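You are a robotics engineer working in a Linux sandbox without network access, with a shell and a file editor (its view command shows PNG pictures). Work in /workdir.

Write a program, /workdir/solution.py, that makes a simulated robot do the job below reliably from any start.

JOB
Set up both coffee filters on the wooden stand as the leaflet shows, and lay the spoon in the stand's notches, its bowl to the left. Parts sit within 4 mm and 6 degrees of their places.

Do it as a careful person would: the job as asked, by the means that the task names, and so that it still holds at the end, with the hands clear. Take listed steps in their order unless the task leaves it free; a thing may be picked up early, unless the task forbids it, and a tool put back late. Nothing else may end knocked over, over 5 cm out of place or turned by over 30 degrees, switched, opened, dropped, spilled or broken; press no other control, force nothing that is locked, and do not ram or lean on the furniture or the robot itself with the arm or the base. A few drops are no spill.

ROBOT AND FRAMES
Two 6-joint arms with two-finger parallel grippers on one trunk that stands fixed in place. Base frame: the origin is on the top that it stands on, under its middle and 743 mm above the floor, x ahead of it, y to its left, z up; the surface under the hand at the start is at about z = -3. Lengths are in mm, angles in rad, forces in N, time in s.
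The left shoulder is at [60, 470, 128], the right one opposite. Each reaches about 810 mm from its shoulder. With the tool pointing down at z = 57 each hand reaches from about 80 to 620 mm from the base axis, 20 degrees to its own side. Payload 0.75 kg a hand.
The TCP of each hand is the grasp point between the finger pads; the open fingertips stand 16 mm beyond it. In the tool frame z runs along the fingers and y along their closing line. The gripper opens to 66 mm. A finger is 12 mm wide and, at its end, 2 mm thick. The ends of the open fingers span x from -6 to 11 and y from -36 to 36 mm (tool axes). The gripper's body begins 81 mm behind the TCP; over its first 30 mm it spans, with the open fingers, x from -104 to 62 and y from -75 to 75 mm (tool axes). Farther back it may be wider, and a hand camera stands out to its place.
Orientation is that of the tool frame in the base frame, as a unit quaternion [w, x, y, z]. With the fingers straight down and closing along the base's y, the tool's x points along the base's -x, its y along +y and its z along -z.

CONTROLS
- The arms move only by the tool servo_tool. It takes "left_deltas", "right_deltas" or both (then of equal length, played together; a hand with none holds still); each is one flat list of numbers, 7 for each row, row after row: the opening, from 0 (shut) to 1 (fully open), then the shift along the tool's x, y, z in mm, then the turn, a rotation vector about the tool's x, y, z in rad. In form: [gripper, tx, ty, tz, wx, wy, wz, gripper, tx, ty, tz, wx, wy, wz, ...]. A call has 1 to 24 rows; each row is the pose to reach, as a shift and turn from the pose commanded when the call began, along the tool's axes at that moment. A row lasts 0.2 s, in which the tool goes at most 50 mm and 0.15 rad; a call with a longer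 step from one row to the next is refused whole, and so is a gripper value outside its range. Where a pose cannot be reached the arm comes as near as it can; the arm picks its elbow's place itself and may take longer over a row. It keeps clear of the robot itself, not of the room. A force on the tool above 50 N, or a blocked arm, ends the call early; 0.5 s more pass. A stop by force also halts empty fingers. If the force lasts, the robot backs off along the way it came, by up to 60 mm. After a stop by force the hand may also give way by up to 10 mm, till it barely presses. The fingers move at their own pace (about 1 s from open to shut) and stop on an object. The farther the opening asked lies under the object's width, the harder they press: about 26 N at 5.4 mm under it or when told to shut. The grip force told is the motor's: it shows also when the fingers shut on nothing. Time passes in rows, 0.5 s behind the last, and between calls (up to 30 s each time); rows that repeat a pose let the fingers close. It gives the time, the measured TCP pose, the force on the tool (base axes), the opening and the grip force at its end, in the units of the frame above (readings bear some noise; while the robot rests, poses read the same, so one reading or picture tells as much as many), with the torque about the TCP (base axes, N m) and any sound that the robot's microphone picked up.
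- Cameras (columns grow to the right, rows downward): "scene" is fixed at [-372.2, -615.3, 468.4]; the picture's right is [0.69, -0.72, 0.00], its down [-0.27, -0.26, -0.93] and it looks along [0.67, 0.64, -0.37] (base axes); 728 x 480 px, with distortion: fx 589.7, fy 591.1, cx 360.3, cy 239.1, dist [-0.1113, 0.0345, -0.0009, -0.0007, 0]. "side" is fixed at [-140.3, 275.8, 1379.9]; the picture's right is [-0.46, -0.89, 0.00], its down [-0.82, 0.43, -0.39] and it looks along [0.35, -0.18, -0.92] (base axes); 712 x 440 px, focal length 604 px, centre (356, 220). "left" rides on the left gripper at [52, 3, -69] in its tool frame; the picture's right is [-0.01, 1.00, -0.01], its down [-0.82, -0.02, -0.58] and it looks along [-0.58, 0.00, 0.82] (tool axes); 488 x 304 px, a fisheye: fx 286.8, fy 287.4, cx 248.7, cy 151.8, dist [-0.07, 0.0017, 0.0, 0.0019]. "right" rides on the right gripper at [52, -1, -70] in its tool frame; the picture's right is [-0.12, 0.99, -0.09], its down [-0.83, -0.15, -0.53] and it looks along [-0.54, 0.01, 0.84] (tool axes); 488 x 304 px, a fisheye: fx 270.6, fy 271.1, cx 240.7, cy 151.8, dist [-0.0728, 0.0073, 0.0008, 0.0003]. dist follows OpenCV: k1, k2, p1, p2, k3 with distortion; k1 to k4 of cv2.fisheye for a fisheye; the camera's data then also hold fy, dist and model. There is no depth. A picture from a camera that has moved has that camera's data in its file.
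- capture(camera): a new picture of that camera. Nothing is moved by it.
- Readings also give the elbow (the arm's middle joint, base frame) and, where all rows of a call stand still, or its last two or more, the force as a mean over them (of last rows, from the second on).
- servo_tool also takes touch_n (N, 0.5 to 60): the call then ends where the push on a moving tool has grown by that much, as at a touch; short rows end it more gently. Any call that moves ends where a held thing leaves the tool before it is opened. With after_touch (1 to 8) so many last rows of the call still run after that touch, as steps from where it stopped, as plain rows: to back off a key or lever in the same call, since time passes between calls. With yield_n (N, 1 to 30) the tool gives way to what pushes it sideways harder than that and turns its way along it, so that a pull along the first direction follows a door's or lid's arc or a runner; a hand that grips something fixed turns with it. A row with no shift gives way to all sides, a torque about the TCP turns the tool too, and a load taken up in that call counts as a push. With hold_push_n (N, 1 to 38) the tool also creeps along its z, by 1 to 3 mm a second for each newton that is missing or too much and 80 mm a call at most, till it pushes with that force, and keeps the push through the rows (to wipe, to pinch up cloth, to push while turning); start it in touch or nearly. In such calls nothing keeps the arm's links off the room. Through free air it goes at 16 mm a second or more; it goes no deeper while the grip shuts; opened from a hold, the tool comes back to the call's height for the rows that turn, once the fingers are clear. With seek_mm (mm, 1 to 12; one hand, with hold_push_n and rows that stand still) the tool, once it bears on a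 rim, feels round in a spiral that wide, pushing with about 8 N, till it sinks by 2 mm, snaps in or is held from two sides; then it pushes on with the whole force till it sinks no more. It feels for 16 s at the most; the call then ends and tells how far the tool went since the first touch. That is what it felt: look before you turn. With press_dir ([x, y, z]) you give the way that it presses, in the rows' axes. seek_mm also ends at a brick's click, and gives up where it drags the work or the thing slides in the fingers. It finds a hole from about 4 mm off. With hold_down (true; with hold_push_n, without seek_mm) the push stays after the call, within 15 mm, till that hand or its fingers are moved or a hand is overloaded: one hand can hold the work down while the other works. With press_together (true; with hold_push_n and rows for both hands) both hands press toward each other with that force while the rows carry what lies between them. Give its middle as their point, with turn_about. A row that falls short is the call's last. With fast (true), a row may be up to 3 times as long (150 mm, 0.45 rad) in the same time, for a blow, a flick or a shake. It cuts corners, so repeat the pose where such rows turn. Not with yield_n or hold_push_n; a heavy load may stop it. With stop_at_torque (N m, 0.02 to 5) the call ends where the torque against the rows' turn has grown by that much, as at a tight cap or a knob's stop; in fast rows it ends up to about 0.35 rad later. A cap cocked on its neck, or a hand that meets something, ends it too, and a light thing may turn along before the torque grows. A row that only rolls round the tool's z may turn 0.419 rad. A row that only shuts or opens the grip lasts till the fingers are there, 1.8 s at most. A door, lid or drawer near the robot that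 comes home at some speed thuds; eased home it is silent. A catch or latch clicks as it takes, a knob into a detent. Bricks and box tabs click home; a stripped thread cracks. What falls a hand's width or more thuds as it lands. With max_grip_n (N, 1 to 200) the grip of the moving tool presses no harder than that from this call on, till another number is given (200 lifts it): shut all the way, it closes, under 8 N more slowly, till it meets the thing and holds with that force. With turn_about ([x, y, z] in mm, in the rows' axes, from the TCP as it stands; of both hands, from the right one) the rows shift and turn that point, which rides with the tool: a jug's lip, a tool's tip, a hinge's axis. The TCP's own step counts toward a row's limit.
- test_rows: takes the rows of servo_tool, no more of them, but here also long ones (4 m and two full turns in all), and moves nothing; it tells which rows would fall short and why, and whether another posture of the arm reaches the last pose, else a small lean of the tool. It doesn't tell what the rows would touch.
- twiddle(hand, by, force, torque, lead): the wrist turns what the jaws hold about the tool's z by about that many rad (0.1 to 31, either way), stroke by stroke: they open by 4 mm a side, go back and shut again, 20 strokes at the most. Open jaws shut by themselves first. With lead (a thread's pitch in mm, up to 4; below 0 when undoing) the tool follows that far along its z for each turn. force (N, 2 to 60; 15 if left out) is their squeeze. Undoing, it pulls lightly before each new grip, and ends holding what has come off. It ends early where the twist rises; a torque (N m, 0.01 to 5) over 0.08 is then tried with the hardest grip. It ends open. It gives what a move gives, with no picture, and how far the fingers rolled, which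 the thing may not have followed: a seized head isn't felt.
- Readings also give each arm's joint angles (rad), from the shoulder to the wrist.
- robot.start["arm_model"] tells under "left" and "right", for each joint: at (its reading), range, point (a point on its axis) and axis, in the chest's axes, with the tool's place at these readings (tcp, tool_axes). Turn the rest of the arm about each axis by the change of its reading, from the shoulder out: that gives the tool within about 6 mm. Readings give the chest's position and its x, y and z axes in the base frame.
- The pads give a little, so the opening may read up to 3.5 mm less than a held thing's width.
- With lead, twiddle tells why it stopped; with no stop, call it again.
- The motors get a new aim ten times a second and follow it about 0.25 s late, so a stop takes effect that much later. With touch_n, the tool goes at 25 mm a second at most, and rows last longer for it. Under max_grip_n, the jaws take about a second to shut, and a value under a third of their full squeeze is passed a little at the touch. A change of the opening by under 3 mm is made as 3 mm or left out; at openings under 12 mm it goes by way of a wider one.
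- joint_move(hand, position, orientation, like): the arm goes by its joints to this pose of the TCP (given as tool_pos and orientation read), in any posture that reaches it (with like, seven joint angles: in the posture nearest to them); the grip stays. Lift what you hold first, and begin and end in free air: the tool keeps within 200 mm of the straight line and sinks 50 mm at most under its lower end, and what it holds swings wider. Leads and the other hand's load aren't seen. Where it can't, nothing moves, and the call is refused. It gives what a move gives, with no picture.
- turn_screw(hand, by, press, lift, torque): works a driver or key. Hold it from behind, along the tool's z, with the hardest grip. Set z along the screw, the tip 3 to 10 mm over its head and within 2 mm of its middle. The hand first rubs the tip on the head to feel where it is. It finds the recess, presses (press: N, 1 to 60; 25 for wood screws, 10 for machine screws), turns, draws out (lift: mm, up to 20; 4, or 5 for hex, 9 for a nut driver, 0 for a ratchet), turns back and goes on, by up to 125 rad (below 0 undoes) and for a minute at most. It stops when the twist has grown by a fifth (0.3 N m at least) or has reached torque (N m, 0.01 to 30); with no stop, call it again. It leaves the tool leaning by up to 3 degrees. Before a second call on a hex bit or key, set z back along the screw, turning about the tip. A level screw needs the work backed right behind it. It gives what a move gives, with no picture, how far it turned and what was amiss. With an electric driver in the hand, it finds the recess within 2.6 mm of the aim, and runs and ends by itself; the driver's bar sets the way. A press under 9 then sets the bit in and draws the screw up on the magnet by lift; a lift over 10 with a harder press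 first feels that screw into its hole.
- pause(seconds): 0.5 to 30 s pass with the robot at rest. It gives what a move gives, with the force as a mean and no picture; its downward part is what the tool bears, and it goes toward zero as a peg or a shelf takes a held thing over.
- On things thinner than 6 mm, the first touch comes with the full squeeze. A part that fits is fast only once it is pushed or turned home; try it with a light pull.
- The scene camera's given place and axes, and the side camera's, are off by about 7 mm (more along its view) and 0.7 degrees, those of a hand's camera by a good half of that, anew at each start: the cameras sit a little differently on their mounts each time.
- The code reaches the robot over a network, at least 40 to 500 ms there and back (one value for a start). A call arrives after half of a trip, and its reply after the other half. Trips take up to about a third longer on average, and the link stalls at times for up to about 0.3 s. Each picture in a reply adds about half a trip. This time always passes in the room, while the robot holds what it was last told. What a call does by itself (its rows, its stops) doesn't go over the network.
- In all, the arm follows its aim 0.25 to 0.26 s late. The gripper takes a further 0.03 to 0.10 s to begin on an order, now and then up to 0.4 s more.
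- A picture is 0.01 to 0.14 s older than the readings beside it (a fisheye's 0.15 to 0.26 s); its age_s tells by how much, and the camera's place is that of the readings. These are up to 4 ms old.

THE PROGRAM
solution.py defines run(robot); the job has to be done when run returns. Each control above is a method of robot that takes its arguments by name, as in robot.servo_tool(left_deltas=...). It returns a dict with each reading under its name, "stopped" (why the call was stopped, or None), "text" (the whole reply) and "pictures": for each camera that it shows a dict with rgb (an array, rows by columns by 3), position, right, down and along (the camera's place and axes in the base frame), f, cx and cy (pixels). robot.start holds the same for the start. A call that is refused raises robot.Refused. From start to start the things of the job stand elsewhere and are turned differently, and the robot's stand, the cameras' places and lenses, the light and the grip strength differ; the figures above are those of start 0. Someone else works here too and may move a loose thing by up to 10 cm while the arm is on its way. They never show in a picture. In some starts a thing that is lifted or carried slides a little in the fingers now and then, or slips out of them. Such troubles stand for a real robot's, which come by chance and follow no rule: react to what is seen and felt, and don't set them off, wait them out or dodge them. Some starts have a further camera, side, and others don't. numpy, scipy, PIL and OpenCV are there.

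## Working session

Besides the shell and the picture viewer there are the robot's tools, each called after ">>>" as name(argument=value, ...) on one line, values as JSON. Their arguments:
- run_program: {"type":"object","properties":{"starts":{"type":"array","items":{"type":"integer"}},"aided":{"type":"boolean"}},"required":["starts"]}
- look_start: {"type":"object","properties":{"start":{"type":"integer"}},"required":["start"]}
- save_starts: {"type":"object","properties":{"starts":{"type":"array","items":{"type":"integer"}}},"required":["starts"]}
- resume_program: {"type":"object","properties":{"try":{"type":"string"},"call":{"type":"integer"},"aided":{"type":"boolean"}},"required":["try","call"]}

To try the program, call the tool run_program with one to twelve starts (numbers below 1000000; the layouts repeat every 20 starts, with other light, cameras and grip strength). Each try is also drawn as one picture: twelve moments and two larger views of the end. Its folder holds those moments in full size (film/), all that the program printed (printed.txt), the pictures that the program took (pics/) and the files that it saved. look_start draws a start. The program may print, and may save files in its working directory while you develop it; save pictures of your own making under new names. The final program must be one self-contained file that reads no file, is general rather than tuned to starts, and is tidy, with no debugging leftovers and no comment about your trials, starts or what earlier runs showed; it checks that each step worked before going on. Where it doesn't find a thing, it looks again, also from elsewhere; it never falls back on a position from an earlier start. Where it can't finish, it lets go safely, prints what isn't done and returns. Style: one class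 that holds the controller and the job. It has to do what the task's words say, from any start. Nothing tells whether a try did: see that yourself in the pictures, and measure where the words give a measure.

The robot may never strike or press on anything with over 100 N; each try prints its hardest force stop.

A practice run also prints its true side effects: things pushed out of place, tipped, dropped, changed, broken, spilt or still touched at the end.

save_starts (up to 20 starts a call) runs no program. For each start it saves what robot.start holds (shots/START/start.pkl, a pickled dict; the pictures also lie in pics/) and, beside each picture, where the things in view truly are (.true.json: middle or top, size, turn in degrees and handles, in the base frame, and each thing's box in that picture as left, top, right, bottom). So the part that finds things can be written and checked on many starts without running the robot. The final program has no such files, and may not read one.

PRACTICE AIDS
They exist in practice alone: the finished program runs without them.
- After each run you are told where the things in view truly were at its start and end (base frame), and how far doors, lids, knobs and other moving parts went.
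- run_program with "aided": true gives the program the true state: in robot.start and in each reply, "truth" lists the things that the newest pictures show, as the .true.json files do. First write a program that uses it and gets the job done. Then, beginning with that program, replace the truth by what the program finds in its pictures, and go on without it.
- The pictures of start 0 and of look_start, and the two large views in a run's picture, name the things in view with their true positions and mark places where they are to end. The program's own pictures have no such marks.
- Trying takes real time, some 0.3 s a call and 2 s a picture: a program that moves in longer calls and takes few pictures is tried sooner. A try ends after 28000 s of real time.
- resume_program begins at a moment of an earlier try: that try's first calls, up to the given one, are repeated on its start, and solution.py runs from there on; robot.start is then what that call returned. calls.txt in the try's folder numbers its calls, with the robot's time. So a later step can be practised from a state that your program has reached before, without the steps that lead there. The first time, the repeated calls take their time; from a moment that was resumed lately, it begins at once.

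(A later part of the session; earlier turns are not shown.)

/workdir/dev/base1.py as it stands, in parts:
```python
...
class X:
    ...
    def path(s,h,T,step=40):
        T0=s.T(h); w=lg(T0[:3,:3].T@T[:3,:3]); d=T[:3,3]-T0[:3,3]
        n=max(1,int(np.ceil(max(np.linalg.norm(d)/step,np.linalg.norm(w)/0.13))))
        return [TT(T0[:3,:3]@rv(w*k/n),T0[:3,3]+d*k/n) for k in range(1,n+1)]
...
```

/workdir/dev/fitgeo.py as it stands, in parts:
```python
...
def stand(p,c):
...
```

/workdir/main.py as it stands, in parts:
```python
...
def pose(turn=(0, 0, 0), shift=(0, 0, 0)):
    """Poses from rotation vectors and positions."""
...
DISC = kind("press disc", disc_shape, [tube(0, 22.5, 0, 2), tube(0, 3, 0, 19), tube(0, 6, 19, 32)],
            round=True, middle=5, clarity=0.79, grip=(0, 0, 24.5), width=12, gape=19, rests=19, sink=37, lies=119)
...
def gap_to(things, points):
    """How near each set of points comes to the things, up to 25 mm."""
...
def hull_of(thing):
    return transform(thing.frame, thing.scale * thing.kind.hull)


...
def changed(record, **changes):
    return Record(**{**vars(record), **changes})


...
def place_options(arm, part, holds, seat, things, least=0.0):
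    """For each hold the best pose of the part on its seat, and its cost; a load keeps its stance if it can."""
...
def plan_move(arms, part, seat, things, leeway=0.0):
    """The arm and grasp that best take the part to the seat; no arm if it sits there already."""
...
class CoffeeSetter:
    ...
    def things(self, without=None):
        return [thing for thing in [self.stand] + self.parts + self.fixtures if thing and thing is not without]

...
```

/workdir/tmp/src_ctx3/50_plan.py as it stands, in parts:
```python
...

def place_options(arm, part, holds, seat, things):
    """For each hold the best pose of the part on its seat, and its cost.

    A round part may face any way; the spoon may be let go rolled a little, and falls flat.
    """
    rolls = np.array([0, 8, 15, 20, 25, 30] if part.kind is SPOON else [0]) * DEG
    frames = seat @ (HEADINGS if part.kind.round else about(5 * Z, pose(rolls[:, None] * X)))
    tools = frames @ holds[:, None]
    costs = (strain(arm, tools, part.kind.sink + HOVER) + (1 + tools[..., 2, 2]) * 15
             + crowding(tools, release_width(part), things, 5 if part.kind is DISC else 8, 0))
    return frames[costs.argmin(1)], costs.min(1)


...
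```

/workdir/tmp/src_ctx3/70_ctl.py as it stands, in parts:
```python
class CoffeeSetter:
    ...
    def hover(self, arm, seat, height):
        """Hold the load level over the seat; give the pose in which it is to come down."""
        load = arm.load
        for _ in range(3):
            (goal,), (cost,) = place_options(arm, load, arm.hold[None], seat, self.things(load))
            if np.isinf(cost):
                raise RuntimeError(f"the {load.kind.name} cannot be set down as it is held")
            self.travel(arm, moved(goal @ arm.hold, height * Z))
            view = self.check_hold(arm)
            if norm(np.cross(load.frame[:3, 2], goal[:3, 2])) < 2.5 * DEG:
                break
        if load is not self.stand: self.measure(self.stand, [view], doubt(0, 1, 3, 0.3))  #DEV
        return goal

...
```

```bash
cd /workdir && cat src/50_plan.py
```

```text
# ---------------------------------------------------------------- planning

def hand_points(width):
    """Points all over the hand, in the tool's frame."""
    cuts = finger_corners(width)
    cuts = np.concatenate([cuts, (cuts[:, :3] + cuts[:, 1:4]) / 2], 1)
    parts = [cuts, (cuts[:, :, :2] + cuts[:, :, 2:]) / 2]
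    for box in HAND:
        parts.append(np.stack(np.meshgrid(*[np.linspace(a, b, (b - a) // 25 + 2) for a, b in box]), -1))
    return np.vstack([part.reshape(-1, 3) for part in parts])


def own_room(arm, tools):
    """How far the hand stays outside the zone that the arm keeps free round its shoulder."""
    points = hand_points(0)
    hand = transform(tools, points[points[:, 0] < 30]) - arm.points[1]
    return np.hypot(norm(hand[..., :2], axis=-1), np.maximum(hand[..., 2] - 50, 0)).min(-1) - 112


def strain(arm, tools, rise):
    """How awkward each pose is for the arm, also that much higher; infinite out of reach."""
    tools = np.stack([tools, moved(tools, rise * Z)])
    joints, room = joints_for(arm, tools)
    free = own_room(arm, tools[0])
    cost = ((np.maximum(62 * DEG - joints[..., 2], 0) / (9 * DEG)) ** 2 + (joints[..., 3] / (25 * DEG)) ** 2
            + (joints[..., 5] / (150 * DEG)) ** 4 + (np.maximum(24 - free, 0) / 7) ** 2)
    possible = (room > 0.02) & (free > 0) & (np.abs(to_polar(arm, tools)[..., 3]) < 172 * DEG)
    return np.where(possible, cost, np.inf).max(0)


def crowding(tools, width, things, wish=12.0, least=1.0):
    """How tight it is for the hand to come down to each pose; infinite where it would touch."""
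    points = transform(tools, hand_points(width))
    gap = np.min([gap_to(things, points + rise * Z) for rise in (0, 7, 20, 45)], 0)
    return np.where(gap > least, 9 * np.maximum(1 - gap / wish, 0) ** 2, np.inf)


def grasps(part):
    """The ways to hold a part, as tool poses in its frame."""
    turns = (0, np.pi) if part.kind in (STAND, PLATE, SPOON) else (0,)
    return np.array([pose(turn * Z, part.scale * np.array(part.kind.grip) + 3 * abs(np.sin(lean)) * Z)
                     @ pose(lean * Y) @ TOOL_DOWN @ pose(shift=-FINGERTIP)
                     for turn, lean in product(turns, np.arange(-35, 36, 7) * DEG)])


def open_width(part):
    return min(part.kind.gape, FULL_OPENING)


def release_width(part):
    return np.clip(part.scale * part.kind.width + (5.5 if part.kind in (DISC, SPOON) else 12), 13, FULL_OPENING)


def grip_depth(part):
    """How far the fingertips reach down past the part's top."""
    return (hull_of(part)[:, 2].max()
            - transform(part.frame, part.scale * part.kind.grip[2] * Z[None])[0, 2]
            + np.sin(tilt_of(part.frame)) * abs(part.kind.grip[1]))


def stances(part):
    """The turns that do a part no harm: a round one may face any way; the spoon may roll, and falls flat."""
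    rolls = np.array([0, 8, 15, 20, 25, 30] if part.kind is SPOON else [0]) * DEG
    return HEADINGS if part.kind.round else about(5 * Z, pose(rolls[:, None] * X))


def pick_options(arm, part, holds, things):
    """For each hold the best tool pose to take the part, and its cost."""
    tools = part.frame @ stances(part) @ holds[:, None]
    costs = (strain(arm, tools, grip_depth(part) + HOVER) + crowding(tools, open_width(part), things)
             + crowding(tools, open_width(part), [part], 2.5, 0.3) / 3 + 50 * np.abs(stances(part)[:, 2, 1]))
    for miss in arm.misses:
        costs += 15 * (norm((tools - miss)[..., :3, 3], axis=-1) < 20) * (norm(turn_of(tools @ inv(miss)), axis=-1) < 0.3)
    return tools[np.arange(len(holds)), costs.argmin(1)], costs.min(1)


def place_options(arm, part, holds, seat, things, least=0.0):
    """For each hold the best pose of the part on its seat, and its cost; a load keeps its stance if it can."""
    frames = seat @ stances(part)
    tools = frames @ holds[:, None]
    costs = (strain(arm, tools, part.kind.sink + HOVER) + (1 + tools[..., 2, 2]) * 15
             + crowding(tools, release_width(part), things, 5 if part.kind is DISC else 8, least))
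    costs -= 3 * bool(arm.load) * (norm(turn_of(tools @ inv(tool_at(arm, arm.joints))), axis=-1) < 7 * DEG)
    return frames[costs.argmin(1)], costs.min(1)


def squared(spoon, tool):
    """The spoon's pose once the flat pads have shut on its square handle."""
    local = inv(tool) @ spoon.frame
    middle = transform(local, spoon.scale * np.array([[spoon.kind.grip[0], 0, spoon.kind.middle]]))[0]
    turn = np.cross(local[:3, 1] * np.sign(local[1, 1]), Y)
    return tool @ about(middle, pose(turn, -middle * Y)) @ local


def plan_move(arms, part, seat, things, leeway=0.0):
    """The arm and grasp that best take the part to the seat; no arm if it sits there already."""
    if sits(part, seat, leeway):
        return Record(arm=None, part=part, cost=-100)
    holds, plans = grasps(part), []
    for arm in arms:
        tools, costs = pick_options(arm, part, holds, things)
        if np.isfinite(costs).any():
            costs = costs + place_options(arm, part, holds, seat, things)[1]
        plans.append(Record(arm=arm, part=part, seat=seat, hold=inv(part.frame) @ tools[costs.argmin()],
                            cost=costs.min() + norm((seat - part.frame)[:2, 3]) / 100))
    return min(plans, key=lambda plan: plan.cost)


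def viewpoint(arm, thing, things, like, unlike=()):
    """A tool pose for a close look at the thing: turned like one pose, and from elsewhere than some views."""
    leans = pose(np.arange(-36, 37, 12)[:, None] * DEG * Y)
    ahead = np.array([[15, 0, -80], [25, 0, -115], [35, 0, -160]]) * (1.6 if thing.kind is STAND else 1)
    tools = (pose(shift=middle_of(thing)) @ HEADINGS @ leans[:, None] @ TOOL_DOWN @ pose(shift=ahead)[:, None, None])
    sight = (tools @ arm.mount)[..., :3, 3] - middle_of(thing)
    path = middle_of(thing) + sight[..., None, :] * np.linspace(0.3, 1, 8)[:, None]
    outline = transform(inv(tools @ arm.mount) @ thing.frame, thing.scale * thing.kind.hull)
    shown = sample(arm.window.free, project(arm.window.lens, np.eye(4), outline).reshape(-1, len(thing.kind.hull), 2))
    costs = (strain(arm, tools, 0) + crowding(tools, FULL_OPENING, things + [thing], 25, 10)
             + 10 * (1 - shown.mean(1).reshape(tools.shape[:-2]))
             + 8 * (1 - unit(sight)[..., 2]) + norm(sight, axis=-1) / 30 + 4 * (gap_to(things, path) < 8)
             + norm(turn_of(tools @ inv(like)), axis=-1) / 2)
    for view in unlike:
        costs += 12 * np.maximum(1 - norm(unit(sight) - unit(view.camera[:3, 3] - middle_of(thing)), axis=-1) / 0.8, 0)
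    if not np.isfinite(costs.min()):
        raise RuntimeError(f"the {thing.kind.name} cannot be looked at")
    return tools[np.unravel_index(costs.argmin(), costs.shape)]


def sweep(arm, first, last, pull=0.0):
    """Joint angles round the shoulder between two tool poses, drawn in by pull and where the arm is short."""
    share = np.linspace(0, 1, 25)[:, None]
    polar = (1 - share) * to_polar(arm, first) + share * to_polar(arm, last)
    polar[:, 1] -= pull * np.sin(np.pi * share[:, 0])
    wrist = from_polar(arm, polar)[:, :3] @ (0, 0, -200, 1) - arm.points[1]
    polar[:, 1] -= np.maximum(norm(wrist[:, :2], axis=1) - np.sqrt(np.maximum(594 ** 2 - wrist[:, 2] ** 2, 0)), 0)
    return np.clip(joints_for(arm, from_polar(arm, polar))[0], *arm.limits.T)


def plan_route(arm, goal, points, things):
    """Three legs, up, across and down, that keep the points clear of the things."""
    start, best, least = tool_at(arm, arm.joints), None, np.inf
    for lift, pull in sorted(product((0, 20, 45, 75, 110, 150), (0, 60, 130)), key=sum):
        if lift + pull >= least:
            break
        top = max(start[2, 3], goal[2, 3]) + lift
        high = [moved(tool, (top - tool[2, 3]) * Z) for tool in (start, goal)]
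        legs = np.array([sweep(arm, start, high[0]), sweep(arm, *high, pull), sweep(arm, high[1], goal)])
        tools = tool_at(arm, legs)
        gaps = gap_to(things, transform(tools, points))
        cost = lift + pull + 2 * ((25 - gaps.min(1)) ** 2).sum() + 0.2 * ((25 - gaps[1]) ** 2).sum()
        cost += 30 * max(-own_room(arm, tools).min(), 0)
        free = gaps[1].min() > min(gaps[0, -1] - 1, 0) and gaps[2].min() > 0
        if cost < least and free and np.abs(np.diff(legs, axis=1)).max() < 0.5:
            best, least = legs, cost
    if best is None:
        raise RuntimeError("there is no free way for the hand")
    return best


def timed(arm, joints, pace):
    """Rows along a leg, easing in and out, at most pace mm a row."""
    tools = tool_at(arm, joints)
    stretch = np.abs(np.diff(joints[:, 2])) / np.sin(np.clip(joints[1:, 2] - 0.2, 0.2, np.pi / 2))
    steps = np.max([norm(np.diff(tools[:, :3, 3], axis=0), axis=1), 300 * stretch,
                    330 * norm(turn_of(tools[1:] @ inv(tools[:-1])), axis=1)], 0)
    gone = np.r_[0, np.cumsum(steps)]
    rows = int(np.ceil(gone[-1] / pace * np.pi / 2 + min(gone[-1] / 10, 2)))
    marks = gone[-1] * (1 - np.cos(np.linspace(0, np.pi, rows + 1)[1:])) / 2
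    return np.transpose([np.interp(marks, gone, column) for column in joints.T])


def gate(arm, place, height):
    """The point at that height from which a swing of the shoulder alone comes down on the place."""
    outward = (place - arm.points[1]) * (X + Y)
    rise = place[2] - arm.points[1, 2] + np.array([height, 2])
    return place + height * Z + outward * np.diff(rise ** 2) / (2 * outward @ outward) * (height < 20)


def sits(part, seat, leeway):
    """Whether the part lies well on the seat."""
    off = changed(part, frame=inv(seat) @ part.frame)
    axis = Z if part.kind.round else X
    return (norm(middle_of(off)[:2]) < leeway and abs(off.frame[2, 3]) < 3.5
            and norm(off.frame[:3, :3] @ axis - axis) < 4.5 * DEG and tilt_of(off.frame) < 15 * DEG)
```

```bash
cd /workdir && cat src/70_ctl.py
```

```text
class CoffeeSetter:
    """The controller of both arms and the job. A step that fails raises RuntimeError."""

    def __init__(self, robot):
        self.robot = robot
        self.arms = [make_arm(robot.start, name) for name in ("left", "right")]
        self.fixtures = [Record(kind=TRUNK, frame=np.eye(4), scale=1.0)] + [
            Record(kind=SHOULDER, frame=pose(shift=arm.points[1] * (X + Y)), scale=1.0) for arm in self.arms]
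        self.stand, self.parts, self.stacks, self.overview = None, [], ([], [], []), []
        self.leeway = LEEWAY[0]

    # ------------------------------------------------------------ moving

    def send(self, arm, steps, **options):
        """Shift the joints' command by each row of steps; tell whether all were played."""
        before, done = arm.joints, np.zeros(6)
        for first in range(0, len(steps), 20):
            chunk = steps[first:first + 20]
            deltas = inv(forward(arm, before + arm.lead + done)[0]) @ forward(arm, before + arm.lead + chunk)[0]
            rows = np.c_[np.full(len(chunk), arm.opening / FULL_OPENING), deltas[:, :3, 3], turn_of(deltas)]
            reply = self.robot.servo_tool(**{arm.name + "_deltas": rows.ravel().tolist()}, **options)
            arm.joints = backward(arm, read_tool(reply, arm.name),
                                  np.array(reply[arm.name + "_joint angles"])[MOVING_JOINTS])[0]
            arm.width, done = reply[arm.name + "_gripper_width"], chunk[-1]
            if reply["stopped"]:
                arm.lead = np.zeros(6)
                return False
        arm.lead = np.clip(arm.lead + done - (arm.joints - before), -JOINT_PLAY, JOINT_PLAY)
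        return True

    def follow(self, arm, path):
        """Run along joint waypoints, leading each joint by its friction."""
        lead, steps = arm.lead, [np.zeros(6)]
        for previous, joints in zip([arm.joints, *path], path):
            lead = np.clip(lead + 3 * (joints - previous), -JOINT_PLAY, JOINT_PLAY)
            steps.append(joints - arm.joints + lead - arm.lead)
        finished = self.send(arm, np.array(steps[1:] + steps[-1:]))
        if finished:
            arm.lead = lead
        return finished

    def travel(self, arm, goal):
        """Move through free air to a tool pose."""
        points, arm.parked = hand_points(max(arm.width, arm.opening)), False
        if arm.load:
            points = np.r_[points, transform(inv(arm.hold), arm.load.scale * arm.load.kind.hull)]
        for _ in range(3):
            legs = plan_route(arm, goal, points, self.things(arm.load))
            if self.follow(arm, np.vstack([timed(arm, leg, 25 if arm.load else 40) for leg in legs])):
                return
            if arm.load:
                self.check_hold(arm)
        raise RuntimeError(f"the {arm.name} arm is held up")

    def nudge(self, arm, step, point, aside):
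        """Play a small step of the joints, while the wrist takes a point of the tool part of the way aside."""
        tool, jacobian = forward(arm, arm.joints + arm.errors[:6])
        levers = jacobian[3:, 3:5] + np.cross(jacobian[:3, 3:5].T, tool[:3, :3] @ point).T
        wrist = np.linalg.solve(levers[:2], 0.7 * aside / max(1, norm(aside) / 1.5))
        return self.send(arm, np.tile(step + np.r_[0, 0, 0, wrist, 0], (2, 1)))

    def creep(self, arm, point, target, within=0.6):
        """Bring a point of the tool to the target, in steps so small that friction cannot throw it off."""
        stalls, left = 0, -np.inf
        for count in range(45):
            error = target - place_of(arm, point)
            rise = 0 if -1.5 < error[2] < 3 else np.clip(error[2], -2.5, 2.5)
            pressing = rise < 0 and error[2] < left + 0.5 and arm.lead[1] >= JOINT_PLAY[1]
            stalls, left = (stalls + 1) * pressing, error[2]
            if stalls > min(abs(left), 6) or (not rise and norm(error[:2]) < within + 0.015 * count):
                break
            jacobian = forward(arm, arm.joints + arm.errors[:6])[1]
            step = np.linalg.solve(jacobian, np.r_[0, 0, 0, rise * Z])
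            step /= max(1, abs(jacobian[5, 2:] @ step[2:]) / 2.5)
            if not self.nudge(arm, step, point, error[:2]) and arm.load:
                return False
        return norm(error / (2, 2, 5)) < 1

    def land(self, arm, point, place):
        """Lower a point of the tool onto the place by the shoulder alone, while it is on course."""
        lowest, stalls = np.inf, 0
        for count in range(40):
            here = place_of(arm, point)
            height = here[2] - place[2]
            if height < lowest - 0.7:
                lowest, stalls = height, 0
            if height < 1.2 or stalls > min(height, 6):
                return
            aside = (gate(arm, place, height) - here)[:2]
            on_course = norm(aside) < 0.7 + 0.03 * count
            stalls += int(on_course and arm.lead[1] >= JOINT_PLAY[1])
            if not self.nudge(arm, swing(arm, -2.5 * on_course), point, aside):
                return

    def lift(self, arm, rise):
        """Go straight up; by the shoulder alone where that comes to the same."""
        top = moved(tool_at(arm, arm.joints), rise * Z)
        for _ in range(3):
            tool = tool_at(arm, arm.joints)
            if top[2, 3] - tool[2, 3] < 8:
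                return
            if abs(unit(tool[:3, 3] - arm.points[1])[2]) < 0.17:
                leg = np.linspace(arm.joints, arm.joints + swing(arm, top[2, 3] - tool[2, 3]), 25)
            else:
                leg = sweep(arm, tool, top)
            self.follow(arm, timed(arm, leg, 5))

    def grip(self, arm, opening, force=18):
        arm.opening = opening
        self.send(arm, np.zeros((3, 6)), max_grip_n=force)

    def station(self, arm, angle, distance, height, twist, pitch):
        mirror = -arm.side * DEG
        return from_polar(arm, [angle * mirror, distance, height, twist * mirror, 0, pitch * DEG])

    def make_way(self, working=None):
        """Park the arms, but for the working one."""
        for arm in self.arms:
            if arm is not working and not arm.parked:
                rest = to_polar(arm, self.station(arm, *PARKING))
                if arm.load:
                    rest[3:] = to_polar(arm, tool_at(arm, arm.joints))[3:]
                self.travel(arm, from_polar(arm, rest))
                arm.parked = True

    # ------------------------------------------------------------ seeing

    def things(self, without=None):
        return [thing for thing in [self.stand] + self.parts + self.fixtures if thing and thing is not without]

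    def look(self, arm):
        self.send(arm, np.zeros((3, 6)))
        arm.view = make_view(arm, self.robot.capture(camera=arm.name)["pictures"][arm.name])
        return arm.view

    def look_from(self, arm, tool):
        self.make_way(arm)
        arm.opening = FULL_OPENING
        self.travel(arm, tool)
        return self.look(arm)

    def look_at(self, arm, thing, like=None, unlike=()):
        like = tool_at(arm, arm.joints) if like is None else like
        return self.look_from(arm, viewpoint(arm, thing, self.things(thing), like, unlike))

    def look_over(self, earlier, twist=0.0):
        """New views from where earlier ones were taken, as far as the way is free."""
        views = []
        for view in sorted((view for view in earlier if not view.arm.load), key=lambda view: view.arm.parked):
            with suppress(RuntimeError):
                views.append(self.look_from(view.arm, view.tool @ pose(twist * Z)))
        return views

    def measure(self, thing, views, spread):
        """The thing as the views show it, behind the things that may hide it."""
        hiders = [other for other in [self.stand] + self.parts if other is not thing and other.kind is not GLASS]
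        views = [changed(view, hiders=hiders) for view in views]
        near = pin_down([thing], views, spread)
        if near.likeness > 0.8:
            return near
        far = pin_down(tilts(thing, 15) if thing.kind.round else [thing], views, 2 * spread)
        return far if far.likeness > min(near.likeness + 0.2, 0.86) else near

    def inspect(self, thing):
        """The thing as two close looks from the nearer free arm show it."""
        arm = min((arm for arm in self.arms if not arm.load),
                  key=lambda arm: norm(middle_of(thing) - arm.points[1]) + 100 * arm.parked)
        views = [self.look_at(arm, thing)]
        views.append(self.look_at(arm, thing, unlike=views))
        return self.measure(thing, views, doubt(0, 3, 4, 1) if thing.kind is STAND else doubt(3, 3, 2, 2))

    def survey(self):
        """Photograph the table, calibrate the arms and find the things."""
        for arm in self.arms:
            drawn_in = to_polar(arm, tool_at(arm, arm.joints))
            drawn_in[1:3] = PARKING[1:3]
            self.travel(arm, from_polar(arm, drawn_in))
        for arm in self.arms:
            views = [self.look_from(arm, self.station(arm, *station)) for station in SURVEY]
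            fit_mount(arm, views)
            self.overview += views
        points = calibrate(self.arms, self.overview)
        self.locate_stand(find_stand(self.overview))
        leaflet = find_leaflet(self.overview, points, self.stand)
        room = pose(bearing(leaflet.frame[:3, 0]) * Z, leaflet.frame[:3, 3])
        self.fixtures += [leaflet, Record(kind=ROOM, frame=room, scale=1.0)]
        self.locate_parts(self.overview)
        self.fixtures += [changed(part, kind=SPOON_REST) for part in self.parts if part.kind is SPOON]

    def locate_stand(self, seen):
        """Take the stand to be where it was seen, or else look for it; what is set up goes with it."""
        if seen.likeness < LIKE:
            seen = find_stand(self.look_over(self.overview, 0.3))
        if seen.likeness < FAINT:
            raise RuntimeError("the stand is not to be seen")
        self.stand = self.stand or seen
        motion = seen.frame @ inv(self.stand.frame)
        for thing in chain([self.stand], *self.stacks):
            thing.frame = motion @ thing.frame

    def locate_parts(self, views):
        """Find the missing parts in the views, or else on their seats or in new views."""
        self.spot(views, LIKE)
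        for sort, side in self.due():
            if self.stacks[side] and not self.is_covered(side):
                self.consider(Record(kind=sort, frame=self.seat(sort, side), scale=self.stand.scale, likeness=0), LIKE)
        for twist, least in ((0.3, 0.65), (-0.3, 0.58)):
            if self.missing():
                self.spot(self.look_over(self.overview, twist), least)

    def spot(self, views, least):
        for part in find_parts(self.missing(), views, self.stand, self.parts, self.fixtures):
            if is_apart(part, self.parts):
                self.consider(part, least)

    def consider(self, part, least):
        """Count a missing part as found; a doubtful one only if close looks bear it out."""
        if part.kind in self.missing():
            with suppress(RuntimeError):
                seen = part if part.likeness > LIKE else self.inspect(part)
                if seen.likeness > least:
                    self.parts.append(seen)

    def missing(self):
        return [sort for sort in STACK + [SPOON]
                for _ in range(1 + sort.round - sum(part.kind is sort for part in self.parts))]

    def lose(self, thing):
        """Look round for a thing that is not where it should be, and end the step."""
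        self.parts = [part for part in self.parts if part is not thing]
        if thing is not self.stand:
            fallen = changed(thing, frame=pose(shift=thing.frame[:3, 3] * (X + Y)))
            self.locate_parts(self.look_over(views_of(fallen, self.overview, 5)))
        raise RuntimeError(f"the {thing.kind.name} was not where it should be")

    def confirm(self, thing, views):
        """Make sure that a thing is still where it was, and sharpen its place."""
        seen = self.measure(thing, views, doubt(3 if thing.kind.round else 0.7 * (thing.kind is SPOON), 3, 3, 1))
        if agreement(seen, views[-1:])[0] < FAINT * thing.kind.clarity:
            self.lose(thing)
        thing.frame = seen.frame

    def check_hold(self, arm):
        """See how the load lies in the fingers."""
        load, view = arm.load, self.look(arm)
        load.frame = view.tool @ inv(arm.hold)
        seen = self.measure(load, [view], doubt(3, 3, 2, 2))
        if seen.likeness < FAINT if load.kind is PLATE else arm.width < load.kind.width / 2:
            self.let_go(arm, load)
            self.lose(load)
        unsure = {DISC.name: 2.5, SPOON.name: np.inf}.get(load.kind.name, 0)  # little of these two shows
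        if seen.likeness > FAINT and norm(middle_of(seen) - middle_of(load)) > unsure:
            load.frame, arm.hold = seen.frame, inv(seen.frame) @ view.tool

    def check_stand(self, view, stack):
        """Have the free arm look at the stand, unless the view shows it or the stack in its place."""
        for thing in [self.stand] + stack:
            seen = self.measure(thing, [view], doubt(0, 1, 3, 0.3))
            if seen.likeness > 0.3 and norm(middle_of(seen) - middle_of(thing)) < 4.5:
                return
        self.locate_stand(self.inspect(self.stand))

    # ------------------------------------------------------------ handling

    def pick(self, arm, thing, hold):
        """Take the thing and lift it."""
        views = [self.look_at(arm, thing, thing.frame @ hold)]
        self.confirm(thing, views)
        arm.opening = open_width(thing)
        self.travel(arm, moved(thing.frame @ hold, (grip_depth(thing) + HOVER) * Z))
        self.confirm(thing, views + [self.look(arm)])
        target = transform(thing.frame @ hold, FINGERTIP[None])[0]
        if all(self.creep(arm, FINGERTIP, target + height * Z, 0.8) for height in (grip_depth(thing) + 5, 0.5)):
            self.grip(arm, 0, 40 if thing.kind is STAND else 18)
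        if abs(arm.width + 0.5 - thing.scale * thing.kind.width) > 4:
            arm.misses.append(thing.frame @ hold)
            self.let_go(arm, thing)
            raise RuntimeError(f"the fingers missed the {thing.kind.name}")
        tool = tool_at(arm, arm.joints)
        arm.load, arm.origin = thing, thing.frame
        arm.hold = inv(squared(thing, tool) if thing.kind is SPOON else thing.frame) @ tool
        self.lift(arm, 25)
        self.check_hold(arm)

    def hover(self, arm, seat, height):
        """Hold the load level over the seat; give the pose in which it is to come down."""
        load = arm.load
        for _ in range(3):
            (goal,), (cost,) = place_options(arm, load, arm.hold[None], seat, self.things(load), -2.5)
            if np.isinf(cost):
                raise RuntimeError(f"the {load.kind.name} cannot be set down as it is held")
            off = inv(moved(goal, height * Z)) @ tool_at(arm, arm.joints) @ inv(arm.hold)
            if norm(off[:3, 3] / (4, 4, 14)) < 1 and norm(turn_of(off) / (2.5, 2.5, 4)) < DEG:
                break
            self.make_way(arm)
            self.travel(arm, moved(goal @ arm.hold, height * Z))
            self.check_hold(arm)
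        return goal

    def lower(self, arm, seat):
        """Bring the load down on the seat as far as it goes; give its pose on the seat."""
        load, sink = arm.load, arm.load.kind.sink
        goal = self.hover(arm, seat, sink + HOVER)
        foot, place = inv(arm.hold)[:3, 3], goal[:3, 3]
        if all(self.creep(arm, foot, gate(arm, place, depth + 6)) for depth in sorted({sink, min(sink, 10)})[::-1]):
            self.land(arm, foot, place)
        load.frame = tool_at(arm, arm.joints) @ inv(arm.hold)
        if load.kind is not DISC:  # the cup hides it
            self.check_hold(arm)
        return inv(goal) @ load.frame

    def place(self, arm, seat):
        """Set the load down in the middle of the seat."""
        load, sink = arm.load, arm.load.kind.sink
        highest = 10 if load.kind in (DISC, SPOON) else 4.2  # these two may slide in the fingers unseen
        for leeway in (1.4, 1.9, 2.4, 3.0):
            off = self.lower(arm, seat)
            if norm(off[:2, 3]) < leeway and off[2, 3] < highest and tilt_of(off) < 7 * DEG:
                return self.let_go(arm, load)
            self.lift(arm, sink + HOVER)
        raise RuntimeError(f"the {load.kind.name} does not go down into its seat")

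    def let_go(self, arm, thing):
        """Stop pressing, open the fingers and draw them up off the thing."""
        self.send(arm, np.tile(-(JOINT_PLAY / 2 + arm.lead) * SHOULDER_JOINT, (2, 1)))
        arm.load = None
        self.grip(arm, release_width(thing))
        self.lift(arm, grip_depth(thing) + 24)

    # ------------------------------------------------------------ the job

    def open_steps(self):
        """What is left to do, in the leaflet's order, as a sort of part and its stack."""
        steps = [*product(STACK, (0, 1)), (SPOON, 2)]
        return [(sort, side) for sort, side in steps if all(part.kind is not sort for part in self.stacks[side])]

    def due(self):
        steps = self.open_steps()
        return [(sort, side) for sort, side in steps if sort is steps[0][0]]

    def loose(self):
        return [part for part in self.parts if all(part is not other for other in chain(*self.stacks))]

    def is_covered(self, side):
        """Whether a part that does not yet count as set up lies on the stack."""
        return not is_apart(self.stacks[side][-1], self.loose())

    def seat(self, sort, side):
        """Where a part belongs: in the notches, or on the stack over a recess."""
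        if sort is SPOON:
            return self.stand.frame @ pose(shift=self.stand.scale * NOTCHES)
        height = sort.rests + sum(part.kind.rests for part in self.stacks[side])
        return self.stand.frame @ pose(shift=self.stand.scale * (RECESSES[side] + height * Z))

    def aim(self, sort, side):
        """The seat, shifted toward the part beneath as far as it takes to go in."""
        seat = self.seat(sort, side)
        for part in [part for part in self.stacks[side] if part.kind is not DISC][-1:]:
            aside = (middle_of(part) - seat[:3, 3]) * (X + Y)
            seat = moved(seat, aside - unit(aside) * min(norm(aside) / 2, 0.8))
        return seat

    def face_stand(self):
        """Turn the stand round, so that its notches are in front as on the leaflet."""
        move = plan_move(self.arms, self.stand, self.stand.frame @ pose(np.pi * Z), self.things(self.stand))
        self.pick(move.arm, self.stand, move.hold)
        self.hover(move.arm, move.seat, 100)
        self.place(move.arm, move.seat)
        self.stand.frame = move.seat
        self.locate_stand(self.inspect(self.stand))

    def next_move(self):
        """The best way to set up one more part, leaving a good way for its twin."""
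        sort = self.due()[0][0]
        if sort in self.missing():
            self.locate_parts(self.look_over(self.overview))
        loose = [part for part in self.loose() if part.kind is sort]
        pairings = [[changed(plan_move(self.arms, part, self.seat(sort, side), self.things(part), self.leeway), side=side)
                     for part, (_, side) in zip(loose, order)] for order in permutations(self.due())]
        moves = min(pairings, key=lambda moves: sum(min(move.cost, 1000) for move in moves))
        if not any(np.isfinite(move.cost) for move in moves):
            raise RuntimeError(f"no {sort.name} can be brought to its place")
        return min(moves, key=lambda move: move.cost)

    def set_up(self, move):
        """Bring a part to its seat."""
        arm, part = move.arm, move.part
        if arm:
            self.pick(arm, part, move.hold)
            self.hover(arm, self.aim(part.kind, move.side), part.kind.sink + HOVER)
            self.check_stand(arm.view, self.stacks[move.side])
            self.place(arm, self.aim(part.kind, move.side))
            part.frame = self.aim(part.kind, move.side)
        self.verify(part, move.side, self.leeway)
        self.leeway = LEEWAY[0]

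    def verify(self, part, side, leeway):
        """Count a part as set up if it is seen to sit on its seat."""
        seen = self.inspect(part)
        if seen.likeness < FAINT:
            self.lose(part)
        part.frame = seen.frame
        if not sits(part, self.seat(part.kind, side), leeway):
            raise RuntimeError(f"the {part.kind.name} does not sit right")
        self.stacks[side].append(part)

    def put_back(self):
        """Set down what a hand holds where it was taken."""
        for arm in self.arms:
            if arm.load:
                self.lower(arm, arm.origin)
                arm.load.frame = arm.origin
                self.let_go(arm, arm.load)

    def review(self):
        """See that the stand and the top of each stack are still as they were left."""
        self.locate_stand(self.inspect(self.stand))
        for side, stack in enumerate(self.stacks):
            if stack and not self.is_covered(side):
                inside = [stack.pop()] if stack[-1].kind is DISC else []
                self.verify(stack.pop(), side, min(self.leeway + 0.6, LEEWAY[1]))
                stack += inside

    def work(self):
        """Go on with the job from wherever it stands."""
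        self.put_back()
        if all(thing.kind is not ROOM for thing in self.fixtures):
            self.survey()
        self.review()
        if self.stand.frame[0, 1] < 0 and not any(self.stacks):
            self.face_stand()
        while self.due():
            move = self.next_move()
            self.set_up(move)
            if move.part.kind is DISC and self.due()[0][0] is LID:  # the fingers may have pushed a cup
                self.review()
        self.review()

    def persist(self, stage, patience):
        """Take a stage up anew after each trouble, until that has led no further so many times."""
        fewest, failures = np.inf, 0
        while failures < patience:
            try:
                return stage()
            except (RuntimeError, ValueError, self.robot.Refused) as trouble:
                print(f"Trouble: {trouble}.")
                if isinstance(trouble, ValueError): raise  #DEV
            left = len(self.open_steps())
            fewest, failures = min(fewest, left), 1 + failures * (left >= fewest)
            self.leeway = np.interp(failures, (1, 5), LEEWAY)

    def run(self):
        """Do the job, and leave the hands empty and clear."""
        self.persist(self.work, 7)
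        self.persist(self.put_back, 2)
        self.persist(self.make_way, 2)
        for sort, side in self.open_steps():
            print(f"Not done: the {sort.name} {('on the left', 'on the right', 'in the notches')[side]}.")


def run(robot):
    CoffeeSetter(robot).run()
```

```bash
cd /workdir && cat dev/log.py dev/fnd.py dev/tp.py dev/r.py dev/ed.py lg; ls dev runs | head -100
```

```text
# ---- dev hook: logs to log.txt, measurements to meas.pkl
import pickle, time, traceback
np.set_printoptions(precision=1, suppress=True, linewidth=170)
_L=[];_M=[];_S=dict(calls=0,clock=0,truth=None,pics=0,last=None);_T=[]
def _log(*a): _L.append(f"{_S['calls']:4d} "+' '.join(str(x) for x in a))
def _thing(t): return dict(kind=t.kind.name,frame=t.frame.copy(),scale=t.scale,likeness=getattr(t,'likeness',None))
class _Robot:
    def __init__(s,r): s.r=r; s.start=r.start; s.Refused=r.Refused
    def capture(s,camera):
        r=s.r.capture(camera=camera);_S['calls']+=1;_S['pics']+=1;_S['truth']=r.get('truth');return r
    def servo_tool(s,**k):
        r=s.r.servo_tool(**k);_S['calls']+=1;_S['clock']=r['clock'];_S['last']=r
        n='left' if 'left_deltas' in k else 'right'
        _T.append((_S['calls'],n,len(k[n+'_deltas'])//7,r[n+'_tool_pos'],r[n+'_joint angles'],r[n+'_ft_force'],r[n+'_gripper_width'],r[n+'_grip_force']))
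        if r['stopped']: _log('  STOP',r['stopped'],r[n+'_ft_force'],r[n+'_gripper_width'])
        for key in r:
            if 'sound' in key or 'heard' in key: _log('  SOUND',key,r[key])
        return r
def _wrap(name,after=None,before=None):
    f=getattr(CoffeeSetter,name,None)
    if f is None: return
    def g(self,*a,**k):
        n=_S['calls'];b=before(self,*a,**k) if before else None
        try: r=f(self,*a,**k)
        except RuntimeError as e:
            if not hasattr(e,'seen'): e.seen=1;_log('  FAIL',name,e)
            raise
        if after: after(self,r,_S['calls']-n,b,*a,**k)
        return r
    setattr(CoffeeSetter,name,g)
_V=[]
def _a_look(self,v,n,b,arm):
    v.id=len(_V);v.call=_S['calls'];v.truth=_S['truth'];_V.append(Record(view=v if not self.stand else changed(v,tone=None,field=None,free=None)))
def _a_meas(self,r,n,b,thing,views,spread,guesses=None):
    _M.append(dict(prior=_thing(thing),seen=_thing(r),views=[v.id for v in views],spread=spread,held=views[-1].arm.load is thing,others=[_thing(t) for t in [self.stand]+self.parts if t is not thing]))
    _log('  meas',thing.kind.name,[v.id for v in views],f"like {r.likeness:.2f} d",middle_of(r)-middle_of(thing),f"tilt {tilt_of(thing.frame)/DEG:.1f}>{tilt_of(r.frame)/DEG:.1f}")
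_wrap('look',_a_look);_wrap('measure',_a_meas)
_wrap('creep',lambda self,r,n,b,arm,point,target,*a,**k:_log('  creep' if r else '  creepFAIL',n,'from',b,'to',target-transform(tool_at(arm,arm.joints),point[None])[0],f'j3 {arm.joints[2]/DEG:.0f}'),
      lambda self,arm,point,target,*a,**k:target-transform(tool_at(arm,arm.joints),point[None])[0])
_wrap('lift',lambda self,r,n,b,arm,rise:_log(f'  lift {rise:.0f} n{n} went',(tool_at(arm,arm.joints)-b)[:3,3]),lambda self,arm,rise:tool_at(arm,arm.joints))
_wrap('land',lambda self,r,n,b,arm,point,place:_log('  land',n,'off',place_of(arm,point)-place,_S['last'][arm.name+'_ft_force']))
_wrap('lower',lambda self,r,n,b,arm,seat:_log('  LOWERED',arm.load.kind.name,r[:3,3],f'tilt {tilt_of(r)/DEG:.1f}'))
_wrap('grip',lambda self,r,n,b,arm,o,*a,**k:_log(f'  grip {o:.0f} -> {arm.width}',_S['last'][arm.name+'_grip_force'],(tool_at(arm,arm.joints)-b)[:3,3]),lambda self,arm,*a,**k:tool_at(arm,arm.joints))
_wrap('pick',None,lambda self,arm,part,hold,*a:_log('PICK',part.kind.name,arm.name,part.frame[:3,3],f'tilt {tilt_of(part.frame)/DEG:.0f} polar',to_polar(arm,part.frame@hold)/[DEG,1,1,DEG,DEG,DEG]))
_wrap('place',lambda self,r,n,b,arm,seat,*a:_log('  placed off',b.frame[:3,3]-seat[:3,3],'polar',to_polar(arm,tool_at(arm,arm.joints))/[DEG,1,1,DEG,DEG,DEG]),lambda self,arm,*a:arm.load)
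_wrap('set_up',lambda self,r,n,b,m:_log('DONE',m.part.kind.name,(inv(self.stand.frame)@m.part.frame)[:3,3]/self.stand.scale,f'tilt {tilt_of(m.part.frame)/DEG:.1f} calls {n}'))
_wrap('survey',lambda self,r,n,b:_log('SURVEY stand',self.stand.frame[:3,3],f'{bearing(self.stand.frame[:3,0])/DEG:.0f} s {self.stand.scale:.3f} like {self.stand.likeness:.2f}',' '.join(f'{p.kind.name[:2]}{p.likeness:.2f}' for p in self.parts)))
_C=[];_wrap('__init__',lambda self,*a:_C.append(self))
_run=run
def run(robot):
    t0=time.time()
    try: _run(_Robot(robot))
    except Exception: _log(traceback.format_exc());print(traceback.format_exc()[-200:])
    end=robot.capture(camera='scene').get('truth') if 'truth' in robot.start else None
    print(f"calls {_S['calls']} pics {_S['pics']} clock {_S['clock']:.0f} real {time.time()-t0:.0f} cpu {time.process_time():.0f}")
    open('log.txt','w').write('\n'.join(_L)+'\n');c=_C[0]
    views=[dict(arm=v.arm.name,lens=v.lens,width=v.width,rgb=cv2.imencode('.png',v.rgb)[1],joints=v.joints,call=v.call,truth=v.truth) for v in (w.view for w in _V)]
    pickle.dump(dict(arms=[changed(a,load=None) for a in c.arms],views=views,meas=_M,trace=_T,start=robot.start.get('truth'),end=end,things=[_thing(t) for t in c.things()],
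                     mounts=[make_arm(robot.start,a.name).mount for a in c.arms]),open('meas.pkl','wb'))
from r import *
for n in sys.argv[1:]:
    D=load(n);V=[view(D,i) for i in range(32)];st=thing(D.meas[0]['prior'] if D.meas[0]['prior']['kind']=='stand' else D.meas[0]['others'][0])
    fx=[t for t in D.things if t.kind.name in('trunk','shoulder','leaflet','table and wall')]
    P=find_parts(STACK*2+[SPOON],V,st,[],fx);find_parts.info=P;Q=[]
    for p in P:
        if is_apart(p,Q) and sum(q.kind is p.kind for q in Q)<1+p.kind.round: Q.append(p)
    P=Q
    ok=lambda p:any(norm(centre(p)-t['centre'])<18 for t in D.start if t['name']==NAME[p.kind.name])
    print(n,len(P),' '.join(f'{p.kind.name[:2]}{p.likeness:.2f}'+'!'*(not ok(p)) for p in P if p.likeness<.92 or not ok(p)),'| false',' '.join(f'{p.kind.name[:2]}{p.likeness:.2f}' for p in find_parts.info if not ok(p) and p.likeness>.55 and all(p is not q for q in P)))
from r import *
n,kind,a,b=sys.argv[1:5]
D=load(n);V=[view(D,i) for i in range(int(a),int(b))];st=next(t for t in D.things if t.kind is STAND);fx=[t for t in D.things if t.kind.name in('trunk','shoulder','leaflet','table and wall')]
print({(tuple(t['centre']),t['tilt']) for v in V for t in v.truth if t['name']==NAME[kind] and t['tilt']>40})
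known=[thing(t) for t in next((m for m in D.meas if m['views'][-1]>=int(a)),D.meas[-1])['others'] if t['kind'] not in('stand',kind)]
t0=time.time();P=find_toppled(KINDS[kind],V,st,known,fx);print(f'{time.time()-t0:.0f}s first',[(centre(p).round().astype(int)[:2].tolist(),round(float(p.likeness),2)) for p in sorted(find_toppled.info,key=lambda p:-p.likeness)[:4]])
print([(centre(p).round().astype(int).tolist(),round(tilt_of(p.frame)/DEG),round(float(p.likeness),2)) for p in P[:4]])
if P: mont([crop(v,P[0],240,pad=1.4,dots=k%2) for k,v in enumerate(views_of(P[0],V)[:4])],'/workdir/tmp/m.png',4)
import sys,pickle,glob,time,json
sys.path.insert(0,'/workdir');sys.path.insert(0,'/workdir/dev')
from main import *
import main
from mont import mont
np.set_printoptions(precision=1,suppress=True,linewidth=170)
KINDS={k.name:k for k in STACK+[SPOON,STAND,LEAFLET,SPOON_REST,ROOM,TRUNK,SHOULDER]}
NAME={'stand':'wooden coffee stand','glass':'coffee glass','plate':'filter plate','cup':'filter cup','press disc':'coffee press disc','lid':'filter lid','spoon':'coffee spoon'}
CEN={'stand':(0,0,12),'glass':(0,0,36),'plate':(0,0,9.5),'cup':(0,0,28),'press disc':(0,0,16),'lid':(0,0,12.5),'spoon':(-27.5,0,5)}
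def centre(t): return transform(t.frame,np.array([CEN[t.kind.name]])*t.scale)[0]
def thing(d): return Record(**{**d,'kind':KINDS[d['kind']]})
def folder(n): return glob.glob(f'/workdir/runs/{int(n):03d}_*')[0] if str(n).isdigit() else '/workdir/runs/'+'{:03d}_start{}'.format(*map(int,n.split('_')))
def load(n):
    D=Record(**pickle.load(open(folder(n)+'/meas.pkl','rb')));D.things=[thing(t) for t in D.things];return D
def view(D,i):
    d=D.views[i];rgb=cv2.imdecode(d['rgb'],1)
    v=Record(**{**d,'arm':next(a for a in D.arms if a.name==d['arm']),'rgb':rgb,'hiders':[],'tone':np.sqrt(rgb.astype(np.float32)/255),'id':i});mask_view(v);place_view(v);return v
def over(v,ts=(),z=2,label=''):
    im=cv2.resize(v.rgb[:,:,::-1],None,fx=z,fy=z,interpolation=cv2.INTER_CUBIC)
    for t,c in zip(ts,[(0,255,0),(0,0,255),(255,0,0)]*9):
        for p in drawn_edges(v,t)[1]: cv2.circle(im,tuple(np.int32(((p+.5)*z-.5)*16)),int(8*z*.8),c,-1,cv2.LINE_AA,4)
    cv2.putText(im,f'{v.id} {label}',(3,14),0,.5,(0,255,255),1);return im
def meas(D,k):
    m=D.meas[k];hid=[thing(t) for t in m['others'] if t['kind']!='glass']
    return thing(m['prior']),thing(m['seen']),[changed(view(D,i),hiders=hid) for i in m['views']]
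if __name__=='__main__':
    # r.py RUN zoom cols view ids...: overlays of the last measurement that ends with each view
    D=load(sys.argv[1]);ims=[]
    for i in map(int,sys.argv[4:]):
        ks=[k for k,m in enumerate(D.meas) if m['views'][-1]==i]
        if ks: p,s,vs=meas(D,ks[-1]);ims.append(over(vs[-1],[s],float(sys.argv[2]),f'{s.likeness:.2f}'))
        else: ims.append(over(view(D,i),[],float(sys.argv[2])))
    mont(ims,'/workdir/tmp/m.png',int(sys.argv[3]))
def crop(v,t,size=480,dots=True,pad=1.15):
    u=project(v.lens,v.camera,transform(t.frame,t.scale*t.kind.hull));c=(u.max(0)+u.min(0))/2;z=size/(u.max(0)-u.min(0)).max()/pad
    A=np.c_[np.eye(2)*z,size/2-c*z];im=cv2.warpAffine((v.tone[:,:,::-1]**1.5*255).astype(np.uint8),A,(size,size),flags=cv2.INTER_CUBIC)
    if dots:
        for p in drawn_edges(v,t)[1]: cv2.circle(im,tuple(np.int32((p*z+A[:,2])*16)),20,(0,0,255),-1,cv2.LINE_AA,4)
    cv2.putText(im,f'{v.id}',(3,14),0,.5,(0,255,255),1);return im
def sub(f,a,b):
    f='/workdir/src/'+f;s=open(f).read();assert s.count(a)==1,(f,a,s.count(a));open(f,'w').write(s.replace(a,b))
def between(f,a,b,new):
    f='/workdir/src/'+f;s=open(f).read();i=s.index(a);j=s.index(b,i) if b else len(s);open(f,'w').write(s[:i]+new+s[j:])
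H,G,F,N,K,P,C='10_head.py 20_geo.py 30_fit.py 35_find.py 40_cal.py 50_plan.py 70_ctl.py'.split()
#!/bin/bash
# lg RUN_START from to : compact log
f=$(printf "/workdir/runs/%03d_start%s/log.txt" ${1%_*} ${1#*_}); awk -v a=${2:-0} -v b=${3:-99999} '$1>=a&&$1<=b' $f | sed 's/  */ /g;s/\[ /[/g;s/ \]/]/g;s/press //;s/^ //' | cut -c1-110
dev:
a1.py
a4.py
acc.py
ba0.py
base0.py
base1.py
bias.py
bias2.py
bias3.py
c1.py
c2.py
c3.py
c4.py
cs.py
design.py
dm.py
dv.py
e1.py
e2.py
e3.py
e4.py
ed.py
ev.py
fg2.py
fing.py
fitgeo.py
fnd.py
geo.py
gl.py
hook1.py
hook2.py
hook3.py
hook4.py
hook5.py
hook6.py
hook_self.py
hv.py
lf.py
lm.py
log.py
mont.py
plan.py
plot.py
pts.py
r.py
rad.py
sc.py
sg.py
sh2.py
shape.py
show.py
slide.py
sp.py
tp.py
v1.py
v2.py
v3.py
vf.py
vg.py

runs:
003_start10
004_start0
005_start0
005_start2
005_start5
006_start2
007_start0
008_start0
009_start0
009_start1
009_start10
009_start12
009_start3
009_start4
009_start7
009_start8
010_start2
010_start3
011_start2
012_start2
013_start2
014_start2
015_start2
016_start3
017_start3
018_start0
019_start0
020_start0
021_start0
021_start1
021_start3
022_start10
023_start1
023_start10
023_start15
024_start2
024_start3
025_start11
```

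```bash
cd /workdir && python3 - <<'E'
import sys; sys.path.insert(0,'dev'); from ed import *
sub(P,'''    """How tight it is for the hand to come down to each pose; infinite where it would touch."""''','''    """How tight it is for the hand to come down to each pose; infinite where it would more than graze."""''')
sub(P,"return np.where(gap > least, 9 * np.maximum(1 - gap / wish, 0) ** 2, np.inf)","return np.where(gap > least - 3, 9 * np.maximum(1 - gap / wish, 0) ** 2 + 25 * np.maximum(least - gap, 0), np.inf)")
sub(P,"def place_options(arm, part, holds, seat, things, least=0.0):","def place_options(arm, part, holds, seat, things):")
sub(P,"5 if part.kind is DISC else 8, least))","5 if part.kind is DISC else 8, 0))")
sub(C,"self.things(load), -2.5)","self.things(load))")
sub(C,'''        move = plan_move(self.arms, self.stand, self.stand.frame @ pose(np.pi * Z), self.things(self.stand))
''','''        for nearer in (36, 24, 12, 0):  # as far as there is room, its recesses stay as near as they are
            turned = changed(self.stand, frame=self.stand.frame @ pose(np.pi * Z, nearer * Y))
            if all(gap_to([turned], hull_of(part)) > 24 for part in self.parts):
                break
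        move = plan_move(self.arms, self.stand, turned.frame, self.things(self.stand))
''')
E
./mk dev/log.py; cat dev/plan.py; cat tmp/lay.py; python3 tmp/lay.py 10; python3 tmp/lay.py 12
```

```text
from r import *
import os
def truth(s):
    T={}
    for f in glob.glob(f'/workdir/shots/{s}/pics/*.true.json'):
        for t in json.load(open(f))['things']: T[(t['name'],tuple(t['centre']))]=t
    return list(T.values())
def world(s):
    st=pickle.load(open(f'/workdir/shots/{s}/start.pkl','rb'));c=CoffeeSetter(Record(start=st));T=truth(s)
    S=next(t for t in T if t['name']==NAME['stand']);sc=S['size'][0]/220
    def mk(t,k): return Record(kind=k,scale=sc,frame=pose(t['yaw']*DEG*Z,t['centre'])@pose(shift=-sc*np.array(CEN[k.name])))
    c.stand=mk(S,STAND);c.parts=[mk(t,k) for k in STACK+[SPOON] for t in T if t['name']==NAME[k.name]]
    L=next(t for t in T if t['name']=='coffee set leaflet');room=pose(L['yaw']*DEG*Z,(*L['centre'][:2],c.stand.frame[2,3]-9.5))@pose(shift=-98*Y)
    c.fixtures+=[Record(kind=LEAFLET,frame=room@pose(-30*DEG*X),scale=1),Record(kind=ROOM,frame=room,scale=1)]+[changed(p,kind=SPOON_REST) for p in c.parts if p.kind is SPOON]
    return c
if __name__=='__main__':
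  for s in map(int,sys.argv[1:]):
    c=world(s);o=[];t0=time.time()
    if c.stand.frame[0,1]<0: c.stand.frame=c.stand.frame@pose(np.pi*Z)
    while c.due():
        try: m=c.next_move()
        except RuntimeError as e: o.append('!!'+str(e));break
        t=m.part.frame@m.hold;f=own_room(m.arm,t)
        if m.cost>14 or f<20: o.append(f'{m.part.kind.name[:2]}{m.arm.name[0].upper()}{m.cost:.0f}'+f'/p{to_polar(m.arm,t)[5]/DEG:.0f}'+(f'/f{f:.0f}' if f<20 else ''))
        m.part.frame=m.seat;c.stacks[m.side].append(m.part)
    print(s,f'{time.time()-t0:.0f}s',' '.join(o),flush=True)
import json,sys
ab={'coffee glass':'G','coffee press disc':'D','filter cup':'C','filter lid':'L','filter plate':'P','coffee spoon':'sp','wooden coffee stand':'ST','coffee set leaflet':'leaf','white board':'B'}
for s in map(int,sys.argv[1:]):
    T={}
    for c in ['side','scene','left','right']:
        for t in json.load(open(f'shots/{s}/pics/000_{c}.true.json'))['things']:
            T[(t['name'],tuple(t['centre']))]=t
    o=[]
    for k in sorted(T):
        t=T[k]
        if t['name']=='spoon rest':continue
        n=ab.get(t['name'],t['name'])
        o.append(f"{n}({t['centre'][0]:.0f},{t['centre'][1]:.0f}"+(f" t{t['tilt']}" if t.get('tilt') else '')+(f" y{t.get('yaw',0):.0f}" if len(n)>1 else '')+(f" L{t['size'][0]:.0f}" if n=='ST' else '')+(f" {t['foot_top_z']}" if n=='B' else '')+')')
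    print(s,' '.join(o))
10 G(314,271) G(497,-241) D(124,223) D(376,95) leaf(597,69 y-85) sp(250,-9 y96) C(243,-235) C(318,167) L(220,267) L(462,-367) P(313,-352) P(373,386 t4) B(339,0 [-4.0, 6.0]) ST(402,-61 y84 L203)
12 G(105,241) G(315,-267) D(220,-7 t20) D(301,318) leaf(599,179 y-84) sp(282,132 y111) C(383,316) C(449,-258) L(234,413) L(392,-137) P(218,-144 t4) P(406,499 t4) B(352,136 [-4.0, 5.0]) ST(398,78 y92 L220)
```

```bash
cd /workdir/dev && (timeout 550 python3 fnd.py 29_38 26_19 27_20 29_44 > /tmp/f1.txt 2>&1 & timeout 550 python3 fnd.py 29_50 29_32 29_28 29_33 > /tmp/f2.txt 2>&1; wait; cat /tmp/f1.txt /tmp/f2.txt)
```

```text
29_38 11 sp0.90 pl0.90 gl0.80 | false sp0.60 gl0.63
26_19 11 sp0.82 pr0.81 pl0.80 pr0.78 | false sp0.68 sp0.65 pr0.64 sp0.56
27_20 11 cu0.89 pl0.85 pr0.81 sp0.78 li0.75 | false li0.62 cu0.60 cu0.59 pr0.58 sp0.55 cu0.55 gl0.64
29_44 11 pr0.85 pr0.78 sp0.76 | false pr0.56 sp0.56
29_50 11 pl0.90 pr0.86 gl0.92 | false gl0.62
29_32 11 pl0.80 | false 
29_28 11 cu0.91 li0.87 pl0.86 pr0.85 sp0.84 gl0.82 | false cu0.66 pr0.65 sp0.65 pr0.58 gl0.64
29_33 11 pl0.78 | false 
```

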